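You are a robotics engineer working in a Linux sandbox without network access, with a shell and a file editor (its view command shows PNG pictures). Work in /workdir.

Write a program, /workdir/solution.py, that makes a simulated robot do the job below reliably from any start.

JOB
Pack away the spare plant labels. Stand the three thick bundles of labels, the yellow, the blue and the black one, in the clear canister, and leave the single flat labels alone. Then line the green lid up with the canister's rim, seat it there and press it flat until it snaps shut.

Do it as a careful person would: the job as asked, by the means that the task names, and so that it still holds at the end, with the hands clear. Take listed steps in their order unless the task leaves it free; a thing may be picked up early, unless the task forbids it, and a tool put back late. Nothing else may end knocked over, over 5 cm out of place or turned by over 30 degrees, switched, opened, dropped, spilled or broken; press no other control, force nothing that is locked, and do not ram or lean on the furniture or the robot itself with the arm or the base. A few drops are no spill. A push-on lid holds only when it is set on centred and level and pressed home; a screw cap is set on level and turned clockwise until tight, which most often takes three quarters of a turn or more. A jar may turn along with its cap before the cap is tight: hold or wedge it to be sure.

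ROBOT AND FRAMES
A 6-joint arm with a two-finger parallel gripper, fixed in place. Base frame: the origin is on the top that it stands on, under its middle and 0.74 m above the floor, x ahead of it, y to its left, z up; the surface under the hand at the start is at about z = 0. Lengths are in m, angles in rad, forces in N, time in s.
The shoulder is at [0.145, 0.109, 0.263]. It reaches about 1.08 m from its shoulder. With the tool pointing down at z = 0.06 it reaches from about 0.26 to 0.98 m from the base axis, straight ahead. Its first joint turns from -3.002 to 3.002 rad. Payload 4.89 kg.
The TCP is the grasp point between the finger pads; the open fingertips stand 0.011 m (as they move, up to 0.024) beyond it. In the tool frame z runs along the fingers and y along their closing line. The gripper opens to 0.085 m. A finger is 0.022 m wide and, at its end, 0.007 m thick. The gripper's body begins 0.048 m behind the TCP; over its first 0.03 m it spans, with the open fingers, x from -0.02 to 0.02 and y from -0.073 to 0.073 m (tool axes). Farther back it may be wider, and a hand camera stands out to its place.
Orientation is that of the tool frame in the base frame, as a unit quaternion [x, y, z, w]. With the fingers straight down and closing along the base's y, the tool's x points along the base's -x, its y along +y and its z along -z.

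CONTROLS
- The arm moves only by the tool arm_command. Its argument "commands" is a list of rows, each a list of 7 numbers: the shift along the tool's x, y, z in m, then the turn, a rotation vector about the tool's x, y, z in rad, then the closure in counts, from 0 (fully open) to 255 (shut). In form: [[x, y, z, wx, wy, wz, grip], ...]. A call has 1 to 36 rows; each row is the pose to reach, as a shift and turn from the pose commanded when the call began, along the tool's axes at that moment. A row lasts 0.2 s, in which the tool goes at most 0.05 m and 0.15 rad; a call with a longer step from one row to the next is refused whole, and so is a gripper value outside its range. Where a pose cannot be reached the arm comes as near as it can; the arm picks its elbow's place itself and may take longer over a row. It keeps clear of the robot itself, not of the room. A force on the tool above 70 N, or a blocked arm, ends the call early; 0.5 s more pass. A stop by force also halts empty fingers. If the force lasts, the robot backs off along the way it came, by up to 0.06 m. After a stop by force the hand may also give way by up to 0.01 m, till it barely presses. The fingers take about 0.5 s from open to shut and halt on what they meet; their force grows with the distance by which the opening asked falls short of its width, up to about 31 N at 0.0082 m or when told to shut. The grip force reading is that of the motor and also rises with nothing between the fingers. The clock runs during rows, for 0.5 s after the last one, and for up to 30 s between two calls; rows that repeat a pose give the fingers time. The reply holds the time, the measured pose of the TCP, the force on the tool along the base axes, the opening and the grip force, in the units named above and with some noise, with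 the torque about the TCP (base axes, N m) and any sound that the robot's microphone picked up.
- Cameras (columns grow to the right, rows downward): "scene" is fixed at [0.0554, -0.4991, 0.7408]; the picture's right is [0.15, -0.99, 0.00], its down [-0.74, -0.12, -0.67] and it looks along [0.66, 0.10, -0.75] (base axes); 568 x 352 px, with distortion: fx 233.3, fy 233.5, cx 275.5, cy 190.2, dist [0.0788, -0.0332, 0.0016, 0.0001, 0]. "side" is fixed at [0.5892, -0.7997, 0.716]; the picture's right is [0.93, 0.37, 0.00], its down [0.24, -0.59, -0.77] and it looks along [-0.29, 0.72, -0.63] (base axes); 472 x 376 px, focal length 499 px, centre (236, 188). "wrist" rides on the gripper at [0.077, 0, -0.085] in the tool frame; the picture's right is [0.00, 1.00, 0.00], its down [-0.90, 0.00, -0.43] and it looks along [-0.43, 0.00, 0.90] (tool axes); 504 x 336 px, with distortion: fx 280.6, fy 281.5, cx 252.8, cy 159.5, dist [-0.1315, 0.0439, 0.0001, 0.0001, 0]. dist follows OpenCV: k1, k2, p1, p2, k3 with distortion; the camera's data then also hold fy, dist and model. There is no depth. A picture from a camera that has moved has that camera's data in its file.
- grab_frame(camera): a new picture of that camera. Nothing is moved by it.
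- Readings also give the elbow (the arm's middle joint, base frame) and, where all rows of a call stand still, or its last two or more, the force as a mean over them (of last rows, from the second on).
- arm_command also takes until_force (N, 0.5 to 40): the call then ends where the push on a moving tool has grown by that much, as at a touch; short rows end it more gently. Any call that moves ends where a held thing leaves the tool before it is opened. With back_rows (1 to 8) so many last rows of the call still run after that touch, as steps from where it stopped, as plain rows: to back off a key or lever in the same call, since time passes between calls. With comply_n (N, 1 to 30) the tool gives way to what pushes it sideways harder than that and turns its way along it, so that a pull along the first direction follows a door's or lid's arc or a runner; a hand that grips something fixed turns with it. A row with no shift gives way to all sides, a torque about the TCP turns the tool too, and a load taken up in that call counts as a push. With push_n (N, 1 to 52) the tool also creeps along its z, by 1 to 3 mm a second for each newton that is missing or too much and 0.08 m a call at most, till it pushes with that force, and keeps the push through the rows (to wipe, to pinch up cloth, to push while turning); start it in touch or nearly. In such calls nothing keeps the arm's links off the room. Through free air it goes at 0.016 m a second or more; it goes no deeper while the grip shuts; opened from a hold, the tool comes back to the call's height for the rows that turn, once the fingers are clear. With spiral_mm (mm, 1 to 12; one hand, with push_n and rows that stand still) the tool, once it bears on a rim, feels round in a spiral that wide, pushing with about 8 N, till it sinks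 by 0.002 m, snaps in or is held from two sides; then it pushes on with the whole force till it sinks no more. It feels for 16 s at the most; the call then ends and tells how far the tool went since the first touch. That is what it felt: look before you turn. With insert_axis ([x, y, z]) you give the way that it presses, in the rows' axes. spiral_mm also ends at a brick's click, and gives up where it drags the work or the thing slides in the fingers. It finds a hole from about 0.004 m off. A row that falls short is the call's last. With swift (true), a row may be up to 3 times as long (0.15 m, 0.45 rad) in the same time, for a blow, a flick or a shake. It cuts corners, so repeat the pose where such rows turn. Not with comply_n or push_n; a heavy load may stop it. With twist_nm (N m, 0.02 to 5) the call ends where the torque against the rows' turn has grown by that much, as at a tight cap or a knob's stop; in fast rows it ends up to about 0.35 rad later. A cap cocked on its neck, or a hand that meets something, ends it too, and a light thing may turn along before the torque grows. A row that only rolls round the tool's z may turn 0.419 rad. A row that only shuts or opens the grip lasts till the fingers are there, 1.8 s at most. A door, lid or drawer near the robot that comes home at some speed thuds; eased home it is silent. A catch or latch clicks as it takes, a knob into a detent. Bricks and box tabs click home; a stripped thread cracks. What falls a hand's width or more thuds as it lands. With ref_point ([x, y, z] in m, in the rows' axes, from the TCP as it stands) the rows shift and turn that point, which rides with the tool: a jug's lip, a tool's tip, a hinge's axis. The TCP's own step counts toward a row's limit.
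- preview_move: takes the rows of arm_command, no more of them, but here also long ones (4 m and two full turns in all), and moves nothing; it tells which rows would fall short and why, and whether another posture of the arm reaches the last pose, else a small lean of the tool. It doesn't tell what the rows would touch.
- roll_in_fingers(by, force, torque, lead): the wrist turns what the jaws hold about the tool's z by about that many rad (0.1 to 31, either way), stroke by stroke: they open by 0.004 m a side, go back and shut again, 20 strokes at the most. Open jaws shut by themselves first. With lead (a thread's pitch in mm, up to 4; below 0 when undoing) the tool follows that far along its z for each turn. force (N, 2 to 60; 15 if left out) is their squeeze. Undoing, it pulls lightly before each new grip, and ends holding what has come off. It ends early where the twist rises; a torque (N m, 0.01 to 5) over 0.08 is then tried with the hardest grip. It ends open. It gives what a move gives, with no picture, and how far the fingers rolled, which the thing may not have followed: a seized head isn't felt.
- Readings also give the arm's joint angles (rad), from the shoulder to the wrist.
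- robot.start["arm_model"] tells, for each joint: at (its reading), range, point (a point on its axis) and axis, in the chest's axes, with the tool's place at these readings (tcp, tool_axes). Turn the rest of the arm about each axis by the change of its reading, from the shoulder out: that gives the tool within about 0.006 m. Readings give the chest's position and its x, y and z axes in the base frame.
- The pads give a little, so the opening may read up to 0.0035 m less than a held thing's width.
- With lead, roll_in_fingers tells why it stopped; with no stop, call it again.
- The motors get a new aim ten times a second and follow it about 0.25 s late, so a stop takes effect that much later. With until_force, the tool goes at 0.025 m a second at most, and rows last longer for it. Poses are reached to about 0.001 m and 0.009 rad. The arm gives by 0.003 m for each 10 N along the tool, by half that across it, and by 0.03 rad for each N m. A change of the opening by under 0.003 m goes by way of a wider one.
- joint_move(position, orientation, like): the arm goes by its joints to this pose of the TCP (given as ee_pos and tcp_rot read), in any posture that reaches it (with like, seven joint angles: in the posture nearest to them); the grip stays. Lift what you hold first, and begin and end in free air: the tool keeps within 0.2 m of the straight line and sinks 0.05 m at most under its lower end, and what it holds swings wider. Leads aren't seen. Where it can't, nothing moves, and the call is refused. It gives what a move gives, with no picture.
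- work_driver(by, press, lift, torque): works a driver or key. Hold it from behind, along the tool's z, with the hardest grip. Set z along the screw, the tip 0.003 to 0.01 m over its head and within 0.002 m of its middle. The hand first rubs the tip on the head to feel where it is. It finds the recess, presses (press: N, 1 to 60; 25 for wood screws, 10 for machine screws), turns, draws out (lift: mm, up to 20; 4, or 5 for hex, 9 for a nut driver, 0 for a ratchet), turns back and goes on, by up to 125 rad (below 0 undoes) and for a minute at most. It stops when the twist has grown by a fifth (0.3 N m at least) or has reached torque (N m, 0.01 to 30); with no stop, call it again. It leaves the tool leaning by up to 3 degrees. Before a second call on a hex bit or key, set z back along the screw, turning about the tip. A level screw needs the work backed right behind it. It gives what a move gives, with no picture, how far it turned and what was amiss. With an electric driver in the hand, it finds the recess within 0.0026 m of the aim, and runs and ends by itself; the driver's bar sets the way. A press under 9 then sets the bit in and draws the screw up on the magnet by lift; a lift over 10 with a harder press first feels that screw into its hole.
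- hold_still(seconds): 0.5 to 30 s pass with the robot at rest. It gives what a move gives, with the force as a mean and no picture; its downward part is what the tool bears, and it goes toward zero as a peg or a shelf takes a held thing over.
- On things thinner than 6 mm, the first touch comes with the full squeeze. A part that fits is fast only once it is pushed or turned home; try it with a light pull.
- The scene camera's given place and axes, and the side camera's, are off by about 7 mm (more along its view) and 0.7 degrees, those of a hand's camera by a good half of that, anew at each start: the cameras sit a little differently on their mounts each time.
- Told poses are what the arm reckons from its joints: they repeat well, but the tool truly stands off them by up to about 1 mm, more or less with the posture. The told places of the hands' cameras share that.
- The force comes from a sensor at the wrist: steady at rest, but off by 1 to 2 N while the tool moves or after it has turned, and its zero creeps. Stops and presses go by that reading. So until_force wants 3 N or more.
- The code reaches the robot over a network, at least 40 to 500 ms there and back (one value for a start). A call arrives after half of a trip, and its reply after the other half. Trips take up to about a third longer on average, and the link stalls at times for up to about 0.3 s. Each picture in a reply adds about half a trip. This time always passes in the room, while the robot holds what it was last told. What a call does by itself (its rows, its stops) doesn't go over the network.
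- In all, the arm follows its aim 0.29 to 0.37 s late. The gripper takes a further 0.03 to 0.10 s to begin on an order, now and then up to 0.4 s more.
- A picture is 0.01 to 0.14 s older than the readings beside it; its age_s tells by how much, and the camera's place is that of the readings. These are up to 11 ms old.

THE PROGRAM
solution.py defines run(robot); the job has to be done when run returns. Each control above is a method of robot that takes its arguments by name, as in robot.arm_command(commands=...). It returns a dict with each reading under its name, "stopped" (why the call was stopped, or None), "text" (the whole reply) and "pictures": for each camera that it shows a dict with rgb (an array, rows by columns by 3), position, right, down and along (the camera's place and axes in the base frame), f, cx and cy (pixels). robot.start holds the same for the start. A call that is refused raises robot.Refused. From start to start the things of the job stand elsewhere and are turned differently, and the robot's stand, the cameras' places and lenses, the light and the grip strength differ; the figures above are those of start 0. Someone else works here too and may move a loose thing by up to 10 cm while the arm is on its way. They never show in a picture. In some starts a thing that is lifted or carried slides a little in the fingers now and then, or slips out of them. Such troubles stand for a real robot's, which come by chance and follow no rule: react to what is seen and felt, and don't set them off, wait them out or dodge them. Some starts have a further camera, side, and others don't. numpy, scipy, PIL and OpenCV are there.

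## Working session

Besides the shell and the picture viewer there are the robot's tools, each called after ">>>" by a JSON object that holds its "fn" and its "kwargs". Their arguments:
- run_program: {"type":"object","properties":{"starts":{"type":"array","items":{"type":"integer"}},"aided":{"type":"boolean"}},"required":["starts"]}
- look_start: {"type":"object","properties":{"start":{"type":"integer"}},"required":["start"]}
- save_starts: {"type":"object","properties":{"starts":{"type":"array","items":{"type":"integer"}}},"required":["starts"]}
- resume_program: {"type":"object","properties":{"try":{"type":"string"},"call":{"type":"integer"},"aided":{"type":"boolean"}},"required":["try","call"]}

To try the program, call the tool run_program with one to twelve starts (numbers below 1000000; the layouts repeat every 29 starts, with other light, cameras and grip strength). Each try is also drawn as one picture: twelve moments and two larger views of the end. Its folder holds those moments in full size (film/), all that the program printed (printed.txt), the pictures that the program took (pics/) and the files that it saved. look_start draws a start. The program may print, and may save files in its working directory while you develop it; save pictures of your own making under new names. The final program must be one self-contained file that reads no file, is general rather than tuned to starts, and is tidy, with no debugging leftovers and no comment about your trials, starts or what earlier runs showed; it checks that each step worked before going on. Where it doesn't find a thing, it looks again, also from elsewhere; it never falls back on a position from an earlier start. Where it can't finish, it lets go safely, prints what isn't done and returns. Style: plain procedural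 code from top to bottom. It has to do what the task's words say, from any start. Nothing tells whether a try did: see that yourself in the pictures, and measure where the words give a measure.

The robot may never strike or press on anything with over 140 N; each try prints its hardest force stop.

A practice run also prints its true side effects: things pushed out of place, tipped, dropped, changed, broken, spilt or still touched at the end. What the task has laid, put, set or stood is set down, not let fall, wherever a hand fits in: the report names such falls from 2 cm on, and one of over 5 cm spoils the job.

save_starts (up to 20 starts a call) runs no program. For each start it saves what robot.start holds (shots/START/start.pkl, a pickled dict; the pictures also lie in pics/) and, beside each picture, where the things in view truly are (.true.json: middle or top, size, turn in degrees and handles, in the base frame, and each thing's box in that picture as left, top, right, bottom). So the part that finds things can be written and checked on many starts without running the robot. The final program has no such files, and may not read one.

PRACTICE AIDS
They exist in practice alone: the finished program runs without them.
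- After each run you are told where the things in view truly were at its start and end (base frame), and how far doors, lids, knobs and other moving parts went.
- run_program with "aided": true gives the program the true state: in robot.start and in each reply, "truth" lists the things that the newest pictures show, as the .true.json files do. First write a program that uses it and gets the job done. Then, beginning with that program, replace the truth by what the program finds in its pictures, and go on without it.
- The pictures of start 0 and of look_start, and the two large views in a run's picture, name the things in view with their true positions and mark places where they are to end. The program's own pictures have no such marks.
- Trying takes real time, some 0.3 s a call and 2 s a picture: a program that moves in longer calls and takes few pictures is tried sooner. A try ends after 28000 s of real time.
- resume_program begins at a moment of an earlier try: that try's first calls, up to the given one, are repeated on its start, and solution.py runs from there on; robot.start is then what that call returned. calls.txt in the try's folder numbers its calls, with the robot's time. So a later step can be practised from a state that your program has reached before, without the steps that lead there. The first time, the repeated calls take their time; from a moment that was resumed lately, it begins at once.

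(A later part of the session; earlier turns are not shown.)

View /workdir/out/sheet.png

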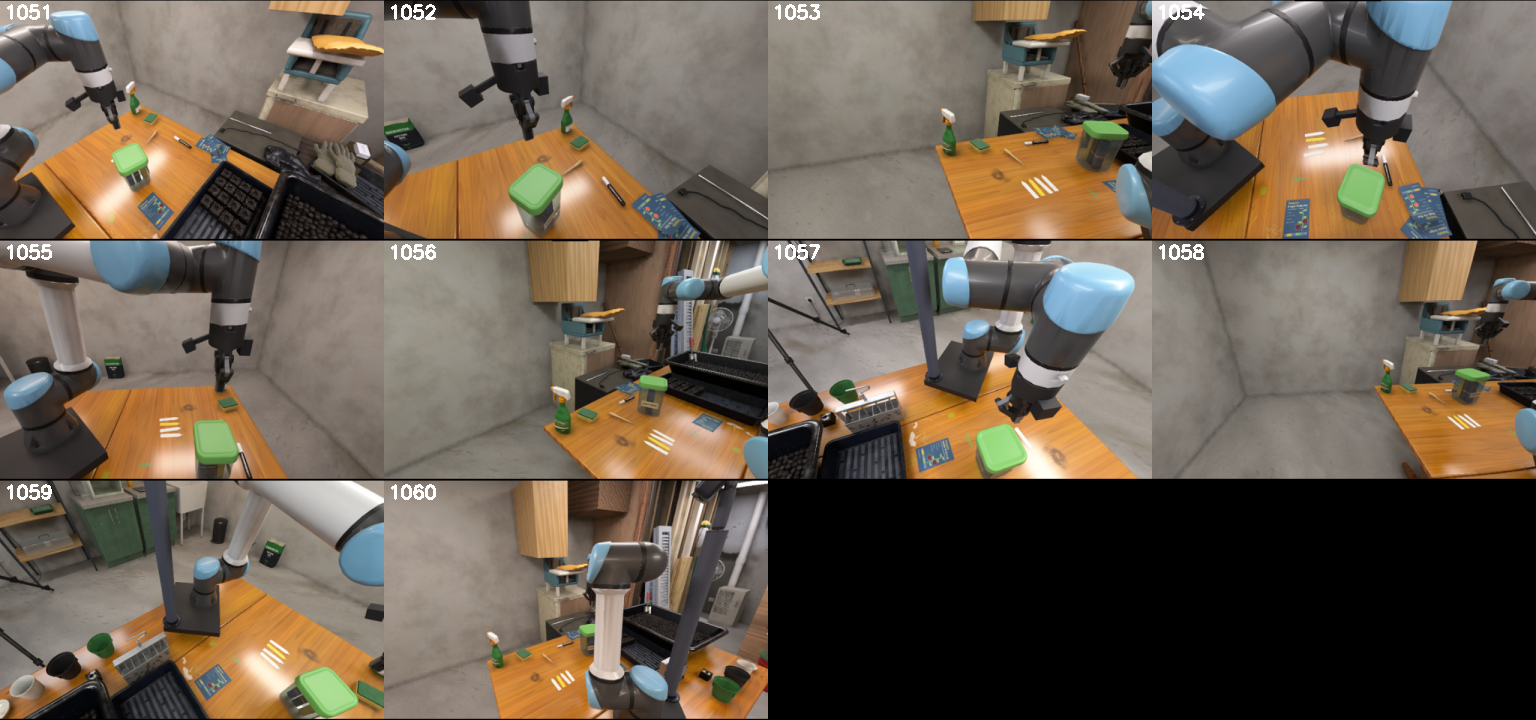

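>>> {"fn": "run_program", "kwargs": {"starts": [1061,1062,1063,1064,1065,1066,1067,1068,1069,1070,1071,1072], "aided": false}}

```text
start 1061: the program ran to its end; ended at 488 s after 239 calls; force stops 0; side effects: none; picture: runs/102_start1061/film.png
truly, at the start (base frame, m): bundle of plant labels middle [0.684, -0.256, 0.069], turned -134.0 degrees; label canister middle [0.42, -0.431, 0.092], turned -157.0 degrees; bundle of plant labels middle [0.286, -0.251, 0.069], turned 59.0 degrees; bundle of plant labels middle [0.334, -0.069, 0.069], turned 126.0 degrees
truly, at the end (base frame, m): bundle of plant labels middle [0.432, -0.461, 0.073], turned 112.0 degrees; label canister middle [0.42, -0.432, 0.092], turned -158.0 degrees; bundle of plant labels middle [0.419, -0.433, 0.073], turned 113.0 degrees; bundle of plant labels middle [0.408, -0.405, 0.073], turned 112.0 degrees; canister lid middle [0.42, -0.432, 0.179], turned 23.0 degrees; marker cap middle [0.528, -0.532, 0.01], turned 131.0 degrees; garden marker middle [0.487, -0.567, 0.009], turned 131.0 degrees; wooden dibber middle [0.56, -0.373, 0.007], turned -141.0 degrees; plant label middle [0.392, -0.272, 0.001], turned 133.0 degrees; plant label middle [0.413, -0.246, 0.001], turned 140.0 degrees; plant label middle [0.433, -0.22, 0.001], turned 133.0 degrees; plant label middle [0.454, -0.194, 0.001], turned 138.0 degrees
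truly, parts that move: plant mister trigger turns from 0 (shut) to 20 (open) degrees: -0 at the start, -0 to -0 on the way, -0 at the end; seed packet flap turns from 0 (shut) to 180 (open) degrees: 0 at the start, 0 to 0 on the way, 0 at the end
Done: the three bundles stand in the canister, and its lid has snapped shut.

start 1062: the program ran to its end; ended at 521 s after 296 calls; force stops 0; side effects: none; picture: runs/102_start1062/film.png
truly, at the start (base frame, m): bundle of plant labels middle [0.77, -0.295, 0.069], turned -8.0 degrees; label canister middle [0.416, -0.436, 0.092], turned -5.0 degrees; bundle of plant labels middle [0.211, -0.337, 0.069], turned -12.0 degrees; bundle of plant labels middle [0.451, -0.154, 0.069], turned 38.0 degrees; canister lid middle [0.594, -0.042, 0.014], turned 135.0 degrees
truly, at the end (base frame, m): bundle of plant labels middle [0.419, -0.405, 0.073], turned -94.0 degrees; label canister middle [0.417, -0.437, 0.092], turned -5.0 degrees; bundle of plant labels middle [0.417, -0.435, 0.073], turned 85.0 degrees; bundle of plant labels middle [0.415, -0.467, 0.073], turned 85.0 degrees; canister lid middle [0.417, -0.437, 0.179], turned -5.0 degrees; marker cap middle [0.528, -0.532, 0.01], turned 131.0 degrees; garden marker middle [0.487, -0.567, 0.009], turned 131.0 degrees; wooden dibber middle [0.56, -0.373, 0.007], turned -141.0 degrees; plant label middle [0.392, -0.272, 0.001], turned 133.0 degrees; plant label middle [0.413, -0.246, 0.001], turned 140.0 degrees; plant label middle [0.433, -0.219, 0.001], turned 133.0 degrees
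truly, parts that move: plant mister trigger turns from 0 (shut) to 20 (open) degrees: -0 at the start, -0 to -0 on the way, -0 at the end; soil blocker plunger slides from 0 (shut) to 53 (open) mm: -0 at the start, -0 to -0 on the way, -0 at the end
the blue bundle slipped out
Done: the three bundles stand in the canister, and its lid has snapped shut.

start 1063: the program ran to its end; ended at 446 s after 244 calls; force stops 0; side effects: none; picture: runs/102_start1063/film.png
truly, at the start (base frame, m): bundle of plant labels middle [0.412, -0.141, 0.069], turned 122.0 degrees; label canister middle [0.272, -0.542, 0.092], turned 75.0 degrees; bundle of plant labels middle [0.211, -0.274, 0.069], turned -7.0 degrees; bundle of plant labels middle [0.496, -0.274, 0.069], turned 133.0 degrees; canister lid middle [0.594, -0.042, 0.014], turned 135.0 degrees
truly, at the end (base frame, m): bundle of plant labels middle [0.301, -0.551, 0.073], turned 165.0 degrees; label canister middle [0.272, -0.542, 0.092], turned 76.0 degrees; bundle of plant labels middle [0.27, -0.542, 0.073], turned -14.0 degrees; bundle of plant labels middle [0.241, -0.536, 0.073], turned 166.0 degrees; canister lid middle [0.272, -0.542, 0.179], turned -105.0 degrees; soil block middle [0.154, -0.663, 0.026], turned 130.0 degrees; soil block middle [0.115, -0.618, 0.026], turned 131.0 degrees; soil block middle [0.189, -0.703, 0.026], turned 132.0 degrees; soil block middle [0.225, -0.744, 0.026], turned 131.0 degrees; soil block middle [0.117, -0.694, 0.026], turned 132.0 degrees; soil block middle [0.078, -0.649, 0.026], turned 131.0 degrees; soil block middle [0.153, -0.735, 0.026], turned 131.0 degrees; garden marker middle [0.487, -0.567, 0.009], turned 131.0 degrees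; seed packet middle [0.129, -0.395, 0.001], turned -49.0 degrees; soil block middle [0.188, -0.775, 0.026], turned 132.0 degrees; soil block middle [0.08, -0.725, 0.026], turned 130.0 degrees
truly, parts that move: plant mister trigger turns from 0 (shut) to 20 (open) degrees: -0 at the start, -0 to -0 on the way, -0 at the end; soil blocker plunger slides from 0 (shut) to 53 (open) mm: -0 at the start, -0 to -0 on the way, -0 at the end
Done: the three bundles stand in the canister, and its lid has snapped shut.

start 1064: the program ran to its end; ended at 699 s after 373 calls; force stops 0; side effects: none; picture: runs/102_start1064/film.png
truly, at the start (base frame, m): bundle of plant labels middle [0.718, -0.162, 0.069], turned -65.0 degrees; label canister middle [0.324, -0.542, 0.092], turned -58.0 degrees; bundle of plant labels middle [0.285, -0.23, 0.069], turned -8.0 degrees; bundle of plant labels middle [0.31, -0.18, 0.069], turned -6.0 degrees; plant label middle [0.392, -0.272, 0.001], turned 133.0 degrees
truly, at the end (base frame, m): bundle of plant labels middle [0.349, -0.525, 0.073], turned -148.0 degrees; label canister middle [0.324, -0.542, 0.092], turned -58.0 degrees; bundle of plant labels middle [0.324, -0.542, 0.073], turned -147.0 degrees; bundle of plant labels middle [0.298, -0.559, 0.073], turned 31.0 degrees; canister lid middle [0.324, -0.542, 0.179], turned 123.0 degrees; garden marker middle [0.487, -0.567, 0.009], turned 131.0 degrees; soil block middle [0.154, -0.663, 0.026], turned 130.0 degrees; soil block middle [0.189, -0.703, 0.026], turned 132.0 degrees; soil block middle [0.115, -0.618, 0.026], turned 131.0 degrees; soil block middle [0.225, -0.744, 0.026], turned 131.0 degrees; marker cap middle [0.528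, -0.532, 0.01], turned 131.0 degrees; seed packet middle [0.441, -0.715, 0.02], turned 140.0 degrees; soil block middle [0.117, -0.694, 0.026], turned 132.0 degrees; soil block middle [0.153, -0.735, 0.026], turned 131.0 degrees; seed packet middle [0.382, -0.758, 0.003], turned 79.0 degrees; soil block middle [0.078, -0.649, 0.026], turned 131.0 degrees
truly, parts that move: plant mister trigger turns from 0 (shut) to 20 (open) degrees: -0 at the start, -0 to -0 on the way, -0 at the end
the blue bundle slipped out
the black bundle slipped out
the black bundle slipped out
Done: the three bundles stand in the canister, and its lid has snapped shut.

start 1065: the program ran to its end; ended at 495 s after 268 calls; force stops 0; side effects: none; picture: runs/102_start1065/film.png
truly, at the start (base frame, m): bundle of plant labels middle [0.674, -0.158, 0.069], turned 70.0 degrees; label canister middle [0.318, -0.393, 0.092], turned -155.0 degrees; bundle of plant labels middle [0.204, -0.235, 0.069], turned -120.0 degrees; bundle of plant labels middle [0.38, -0.086, 0.069], turned 141.0 degrees
truly, at the end (base frame, m): bundle of plant labels middle [0.331, -0.421, 0.073], turned -64.0 degrees; label canister middle [0.318, -0.393, 0.092], turned -154.0 degrees; bundle of plant labels middle [0.318, -0.393, 0.073], turned -64.0 degrees; bundle of plant labels middle [0.303, -0.365, 0.073], turned 116.0 degrees; canister lid middle [0.318, -0.393, 0.179], turned 26.0 degrees; plant label middle [0.392, -0.272, 0.001], turned 133.0 degrees; plant label middle [0.413, -0.246, 0.001], turned 140.0 degrees; seed packet middle [0.129, -0.395, 0.001], turned -49.0 degrees; plant label middle [0.433, -0.22, 0.001], turned 133.0 degrees; garden marker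 middle [0.487, -0.567, 0.009], turned 131.0 degrees; marker cap middle [0.528, -0.532, 0.01], turned 131.0 degrees; plant label middle [0.454, -0.194, 0.001], turned 138.0 degrees
truly, parts that move: plant mister trigger turns from 0 (shut) to 20 (open) degrees: -0 at the start, -0 to -0 on the way, -0 at the end
Done: the three bundles stand in the canister, and its lid has snapped shut.

start 1066: the program ran to its end; ended at 448 s after 244 calls; force stops 0; side effects: none; picture: runs/102_start1066/film.png
truly, at the start (base frame, m): bundle of plant labels middle [0.716, -0.081, 0.069], turned 104.0 degrees; label canister middle [0.387, -0.471, 0.092], turned 38.0 degrees; bundle of plant labels middle [0.202, -0.237, 0.069], turned 168.0 degrees; bundle of plant labels middle [0.376, -0.085, 0.069], turned 19.0 degrees; plant label middle [0.433, -0.22, 0.001], turned 133.0 degrees; plant label middle [0.413, -0.246, 0.001], turned 140.0 degrees; plant label middle [0.454, -0.194, 0.001], turned 138.0 degrees; plant label middle [0.392, -0.272, 0.001], turned 133.0 degrees
truly, at the end (base frame, m): bundle of plant labels middle [0.407, -0.497, 0.073], turned 128.0 degrees; label canister middle [0.388, -0.472, 0.092], turned 37.0 degrees; bundle of plant labels middle [0.387, -0.471, 0.073], turned 127.0 degrees; bundle of plant labels middle [0.369, -0.447, 0.073], turned -52.0 degrees; canister lid middle [0.388, -0.472, 0.179], turned -143.0 degrees; garden marker middle [0.487, -0.567, 0.009], turned 131.0 degrees; marker cap middle [0.528, -0.532, 0.01], turned 131.0 degrees; wooden dibber middle [0.56, -0.373, 0.007], turned -141.0 degrees; plant label middle [0.392, -0.272, 0.001], turned 133.0 degrees; plant label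 middle [0.413, -0.246, 0.001], turned 140.0 degrees; seed packet middle [0.441, -0.715, 0.02], turned 140.0 degrees
truly, parts that move: plant mister trigger turns from 0 (shut) to 20 (open) degrees: -0 at the start, -0 to -0 on the way, -0 at the end
Done: the three bundles stand in the canister, and its lid has snapped shut.

start 1067: the program ran to its end; ended at 612 s after 305 calls; force stops 0; side effects: none; picture: runs/102_start1067/film.png
truly, at the start (base frame, m): bundle of plant labels middle [0.311, 0.41, 0.069], turned 27.0 degrees; label canister middle [0.588, 0.191, 0.092], turned -58.0 degrees; bundle of plant labels middle [0.556, 0.074, 0.069], turned 170.0 degrees; bundle of plant labels middle [0.354, 0.051, 0.069], turned 8.0 degrees
truly, at the end (base frame, m): bundle of plant labels middle [0.616, 0.209, 0.073], turned 33.0 degrees; label canister middle [0.589, 0.191, 0.092], turned -57.0 degrees; bundle of plant labels middle [0.589, 0.192, 0.073], turned -147.0 degrees; bundle of plant labels middle [0.563, 0.175, 0.073], turned 33.0 degrees; canister lid middle [0.589, 0.191, 0.179], turned -56.0 degrees; garden marker middle [0.708, 0.346, 0.009], turned -139.0 degrees; plant label middle [0.414, 0.251, 0.001], turned -137.0 degrees; marker cap middle [0.673, 0.387, 0.01], turned -139.0 degrees; seed packet middle [0.537, -0.012, 0.001], turned 41.0 degrees; plant label middle [0.387, 0.272, 0.001], turned -130.0 degrees; soil block middle [0.759, -0.027, 0.026], turned -139.0 degrees; wooden dibber middle [0.514, 0.419, 0.007], turned -51.0 degrees
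truly, parts that move: soil blocker plunger slides from 0 (shut) to 53 (open) mm: -0 at the start, -0 to -0 on the way, -0 at the end; plant mister trigger turns from 0 (shut) to 20 (open) degrees: -0 at the start, -0 to -0 on the way, -0 at the end
Done: the three bundles stand in the canister, and its lid has snapped shut.

start 1068: the program ran to its end; ended at 578 s after 351 calls; force stops 0; side effects: none; picture: runs/102_start1068/film.png
truly, at the start (base frame, m): bundle of plant labels middle [0.438, -0.107, 0.069], turned -49.0 degrees; label canister middle [0.299, -0.305, 0.092], turned -151.0 degrees; bundle of plant labels middle [0.214, -0.415, 0.069], turned 34.0 degrees; bundle of plant labels middle [0.332, -0.057, 0.069], turned 157.0 degrees
truly, at the end (base frame, m): bundle of plant labels middle [0.315, -0.331, 0.073], turned 119.0 degrees; label canister middle [0.299, -0.305, 0.092], turned -151.0 degrees; bundle of plant labels middle [0.3, -0.304, 0.073], turned 119.0 degrees; bundle of plant labels middle [0.284, -0.279, 0.073], turned 119.0 degrees; canister lid middle [0.299, -0.305, 0.179], turned 29.0 degrees; plant label middle [0.392, -0.272, 0.001], turned 133.0 degrees; plant label middle [0.413, -0.246, 0.001], turned 140.0 degrees; plant label middle [0.433, -0.22, 0.001], turned 133.0 degrees; plant label middle [0.454, -0.194, 0.001], turned 138.0 degrees; seed packet middle [0.129, -0.395, 0.001], turned -49.0 degrees
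truly, parts that move: plant mister trigger turns from 0 (shut) to 20 (open) degrees: -0 at the start, -0 to -0 on the way, -0 at the end
the yellow bundle slipped out
the yellow bundle is not to be seen
Done: the three bundles stand in the canister, and its lid has snapped shut.

start 1069: the program ran to its end; ended at 460 s after 245 calls; force stops 0; side effects: none; picture: runs/102_start1069/film.png
truly, at the start (base frame, m): bundle of plant labels middle [0.408, -0.385, 0.069], turned -164.0 degrees; label canister middle [0.363, -0.545, 0.092], turned -129.0 degrees; bundle of plant labels middle [0.243, -0.335, 0.069], turned 47.0 degrees; bundle of plant labels middle [0.44, -0.045, 0.069], turned -113.0 degrees
truly, at the end (base frame, m): bundle of plant labels middle [0.384, -0.564, 0.073], turned 141.0 degrees; label canister middle [0.363, -0.546, 0.092], turned -129.0 degrees; bundle of plant labels middle [0.363, -0.544, 0.073], turned 141.0 degrees; bundle of plant labels middle [0.339, -0.526, 0.073], turned 141.0 degrees; canister lid middle [0.363, -0.546, 0.179], turned -130.0 degrees; garden marker middle [0.452, -0.602, 0.009], turned 131.0 degrees; marker cap middle [0.493, -0.567, 0.01], turned 131.0 degrees; seed packet middle [0.405, -0.75, 0.02], turned 140.0 degrees; wooden dibber middle [0.525, -0.408, 0.007], turned -141.0 degrees; plant label middle [0.357, -0.308, 0.001], turned 133.0 degrees
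truly, parts that move: plant mister trigger turns from 0 (shut) to 20 (open) degrees: -0 at the start, -0 to -0 on the way, -0 at the end
Done: the three bundles stand in the canister, and its lid has snapped shut.

start 1070: the program ran to its end; ended at 571 s after 303 calls; force stops 0; side effects: none; picture: runs/102_start1070/film.png
truly, at the start (base frame, m): bundle of plant labels middle [0.653, -0.159, 0.069], turned -45.0 degrees; label canister middle [0.289, -0.469, 0.092], turned 99.0 degrees; bundle of plant labels middle [0.359, -0.322, 0.069], turned 54.0 degrees; bundle of plant labels middle [0.409, -0.119, 0.069], turned -179.0 degrees; plant label middle [0.392, -0.272, 0.001], turned 133.0 degrees; plant label middle [0.413, -0.246, 0.001], turned 140.0 degrees
truly, at the end (base frame, m): bundle of plant labels middle [0.318, -0.464, 0.073], turned -170.0 degrees; label canister middle [0.289, -0.47, 0.092], turned 100.0 degrees; bundle of plant labels middle [0.288, -0.47, 0.073], turned 10.0 degrees; bundle of plant labels middle [0.259, -0.475, 0.073], turned -170.0 degrees; canister lid middle [0.289, -0.47, 0.179], turned 99.0 degrees; seed packet middle [0.129, -0.395, 0.001], turned -49.0 degrees; soil block middle [0.115, -0.618, 0.026], turned 131.0 degrees; soil block middle [0.154, -0.663, 0.026], turned 130.0 degrees; garden marker middle [0.487, -0.567, 0.009], turned 131.0 degrees; soil block middle [0.189, -0.703, 0.026], turned 132.0 degrees; plant label middle [0.392, -0.272, 0.001], turned 133.0 degrees; marker cap middle [0.528, -0.532, 0.01], turned 131.0 degrees; soil block middle [0.078, -0.649, 0.026], turned 131.0 degrees
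truly, parts that move: plant mister trigger turns from 0 (shut) to 20 (open) degrees: -0 at the start, -0 to -0 on the way, -0 at the end
the yellow bundle slipped out
the lid did not follow the fingers
Done: the three bundles stand in the canister, and its lid has snapped shut.

start 1071: the program ran to its end; ended at 501 s after 240 calls; force stops 0; side effects: none; picture: runs/102_start1071/film.png
truly, at the start (base frame, m): bundle of plant labels middle [0.626, -0.305, 0.069], turned 46.0 degrees; label canister middle [0.363, -0.514, 0.092], turned 98.0 degrees; bundle of plant labels middle [0.218, -0.471, 0.069], turned 54.0 degrees; bundle of plant labels middle [0.526, -0.25, 0.069], turned -46.0 degrees
truly, at the end (base frame, m): bundle of plant labels middle [0.393, -0.51, 0.073], turned 8.0 degrees; label canister middle [0.363, -0.514, 0.092], turned 97.0 degrees; bundle of plant labels middle [0.363, -0.514, 0.073], turned 8.0 degrees; bundle of plant labels middle [0.332, -0.518, 0.073], turned 8.0 degrees; canister lid middle [0.363, -0.514, 0.179], turned -84.0 degrees; garden marker middle [0.452, -0.602, 0.009], turned 131.0 degrees; marker cap middle [0.493, -0.567, 0.01], turned 131.0 degrees; wooden dibber middle [0.525, -0.408, 0.007], turned -141.0 degrees; plant label middle [0.357, -0.308, 0.001], turned 133.0 degrees; seed packet middle [0.405, -0.75, 0.02], turned 140.0 degrees; plant label middle [0.378, -0.281, 0.001], turned 140.0 degrees
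truly, parts that move: plant mister trigger turns from 0 (shut) to 20 (open) degrees: -0 at the start, -0 to -0 on the way, -0 at the end
Done: the three bundles stand in the canister, and its lid has snapped shut.

start 1072: the program ran to its end; ended at 480 s after 245 calls; force stops 0; side effects: none; picture: runs/102_start1072/film.png
truly, at the start (base frame, m): bundle of plant labels middle [0.705, -0.272, 0.069], turned 14.0 degrees; label canister middle [0.267, -0.475, 0.092], turned 19.0 degrees; bundle of plant labels middle [0.274, -0.293, 0.069], turned 111.0 degrees; bundle of plant labels middle [0.359, -0.028, 0.069], turned 16.0 degrees; plant label middle [0.392, -0.272, 0.001], turned 133.0 degrees; plant label middle [0.413, -0.246, 0.001], turned 140.0 degrees; plant label middle [0.433, -0.22, 0.001], turned 133.0 degrees; plant label middle [0.454, -0.194, 0.001], turned 138.0 degrees
truly, at the end (base frame, m): bundle of plant labels middle [0.28, -0.504, 0.073], turned -70.0 degrees; label canister middle [0.268, -0.476, 0.092], turned 20.0 degrees; bundle of plant labels middle [0.268, -0.475, 0.073], turned 110.0 degrees; bundle of plant labels middle [0.259, -0.447, 0.073], turned -70.0 degrees; canister lid middle [0.268, -0.476, 0.179], turned -161.0 degrees; soil block middle [0.115, -0.618, 0.026], turned 131.0 degrees; seed packet middle [0.129, -0.395, 0.001], turned -49.0 degrees; soil block middle [0.154, -0.663, 0.026], turned 130.0 degrees; soil block middle [0.189, -0.703, 0.026], turned 132.0 degrees; soil block middle [0.078, -0.649, 0.026], turned 131.0 degrees; garden marker middle [0.487, -0.567, 0.009], turned 131.0 degrees; soil block middle [0.117, -0.694, 0.026], turned 132.0 degrees; soil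 block middle [0.225, -0.744, 0.026], turned 131.0 degrees; plant label middle [0.392, -0.272, 0.001], turned 133.0 degrees
truly, parts that move: plant mister trigger turns from 0 (shut) to 20 (open) degrees: -0 at the start, -0 to -0 on the way, -0 at the end
Done: the three bundles stand in the canister, and its lid has snapped shut.
```

```bash
cd /workdir && python3 - <<'E'
import glob
from PIL import Image, ImageDraw
ds=sorted(glob.glob('runs/102_*'))
im=Image.new('RGB',(3*600,4*190*1))
im=Image.new('RGB',(2*832,6*260))
for i,d in enumerate(ds):
    a=Image.open(d+'/film.png').convert('RGB').crop((0,600,1280,1000)).resize((832,260),Image.LANCZOS)
    ImageDraw.Draw(a).text((4,4),d[-4:],fill=(255,255,255))
    im.paste(a,((i%2)*832,(i//2)*260))
im.save('out/end102.png')
E
md5sum solution.py runs/102_start1061/solution.py; grep -nE "truth|open\(|imwrite|pickle|debug|TODO|start [0-9]" solution.py; awk 'length>120' solution.py | wc -l; python3 -m pyflakes solution.py 2>&1 | head; grep -h "slipped" runs/102_*/printed.txt | wc -l; grep -l slipped runs/102_*/printed.txt
```

```text
de6f45d05788321f004b62c9e1f63344  solution.py
de6f45d05788321f004b62c9e1f63344  runs/102_start1061/solution.py
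0
python3.13: No module named pyflakes
6
runs/102_start1062/printed.txt
runs/102_start1064/printed.txt
runs/102_start1068/printed.txt
runs/102_start1070/printed.txt
```

View /workdir/out/end102.png

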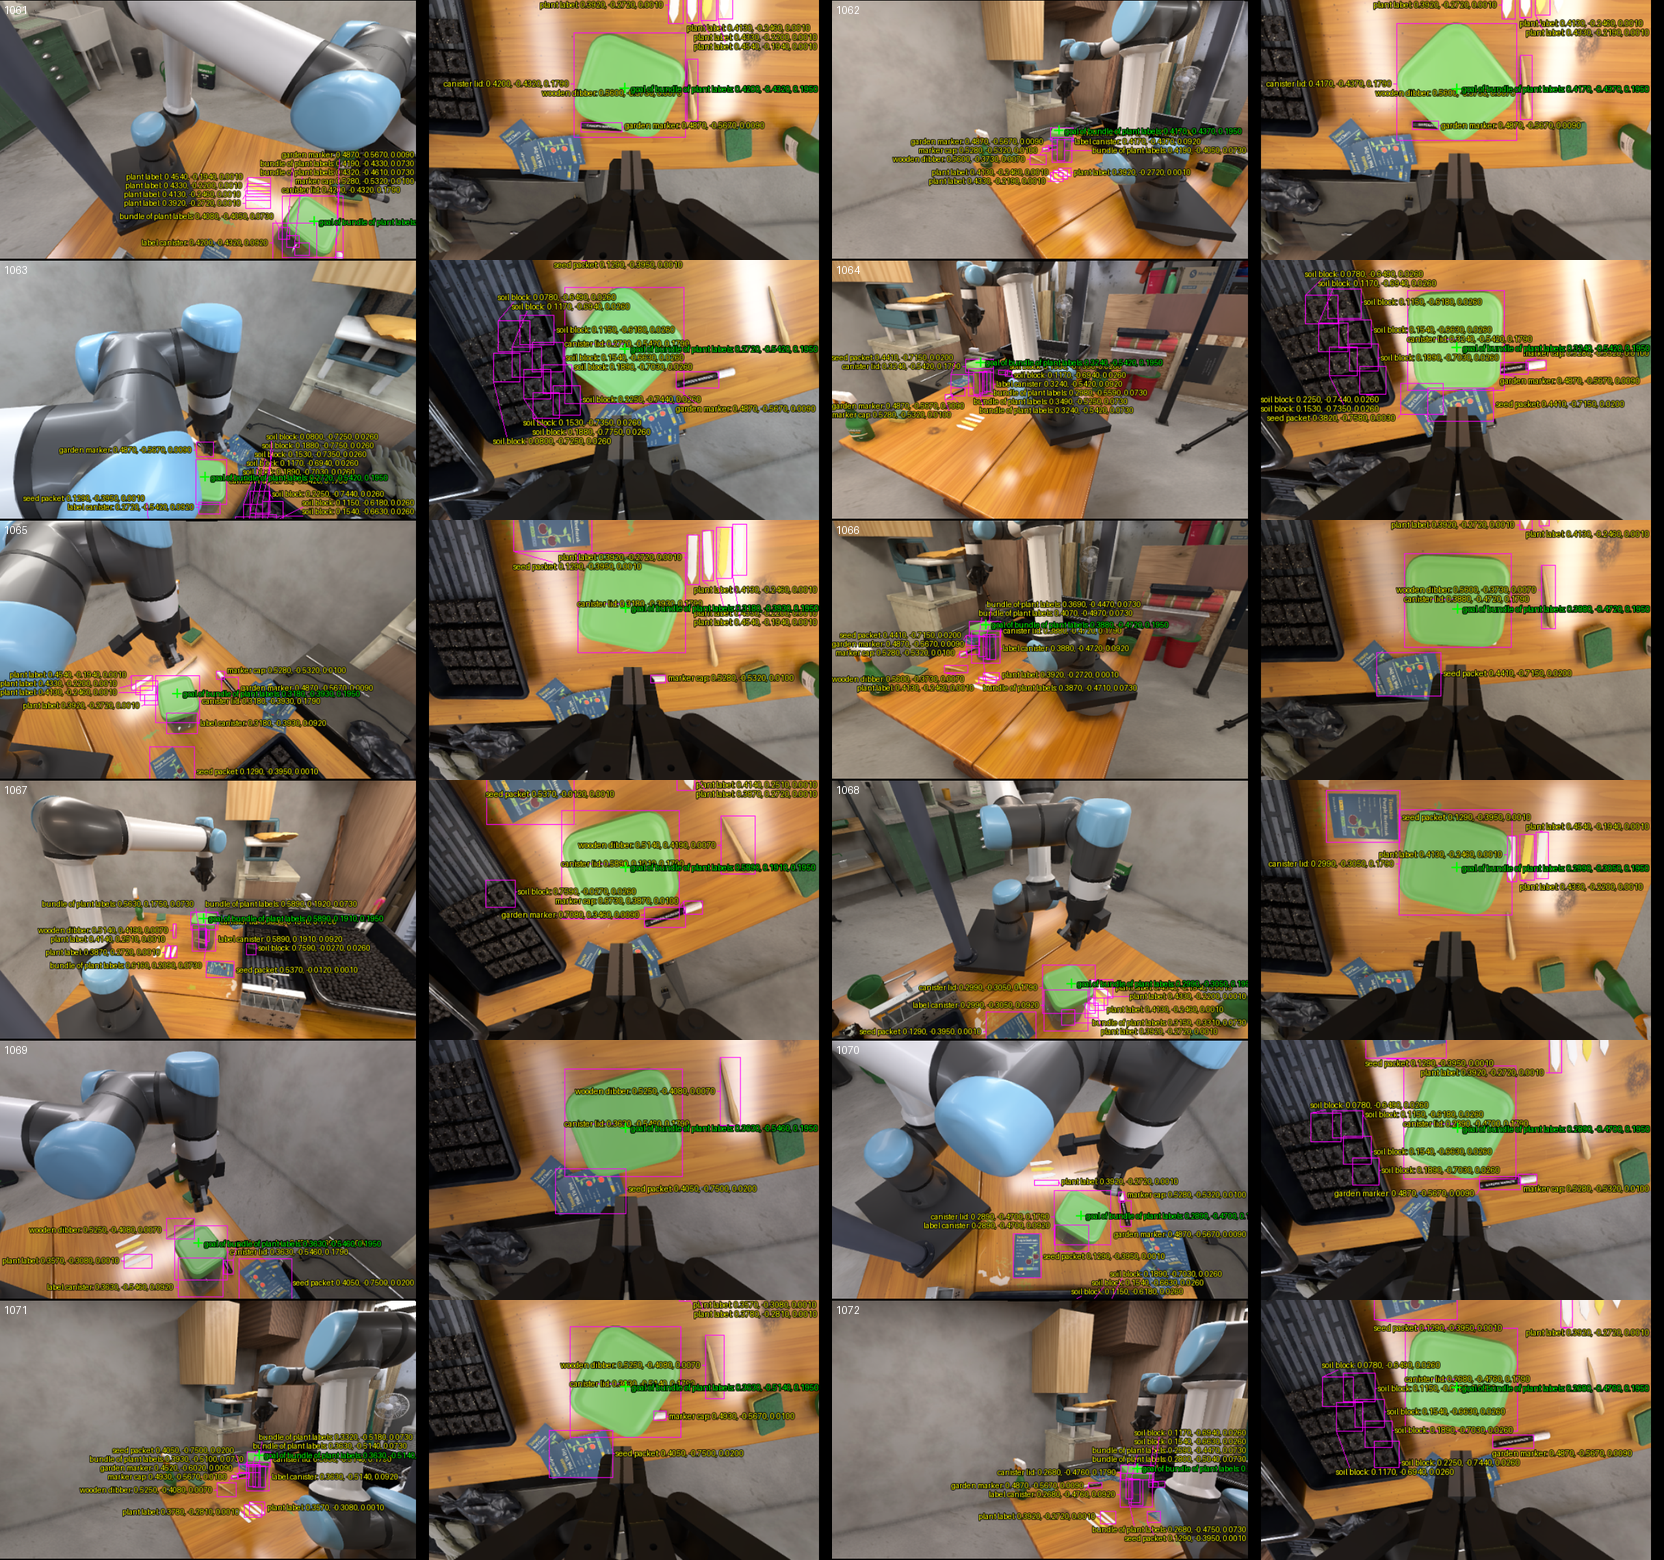

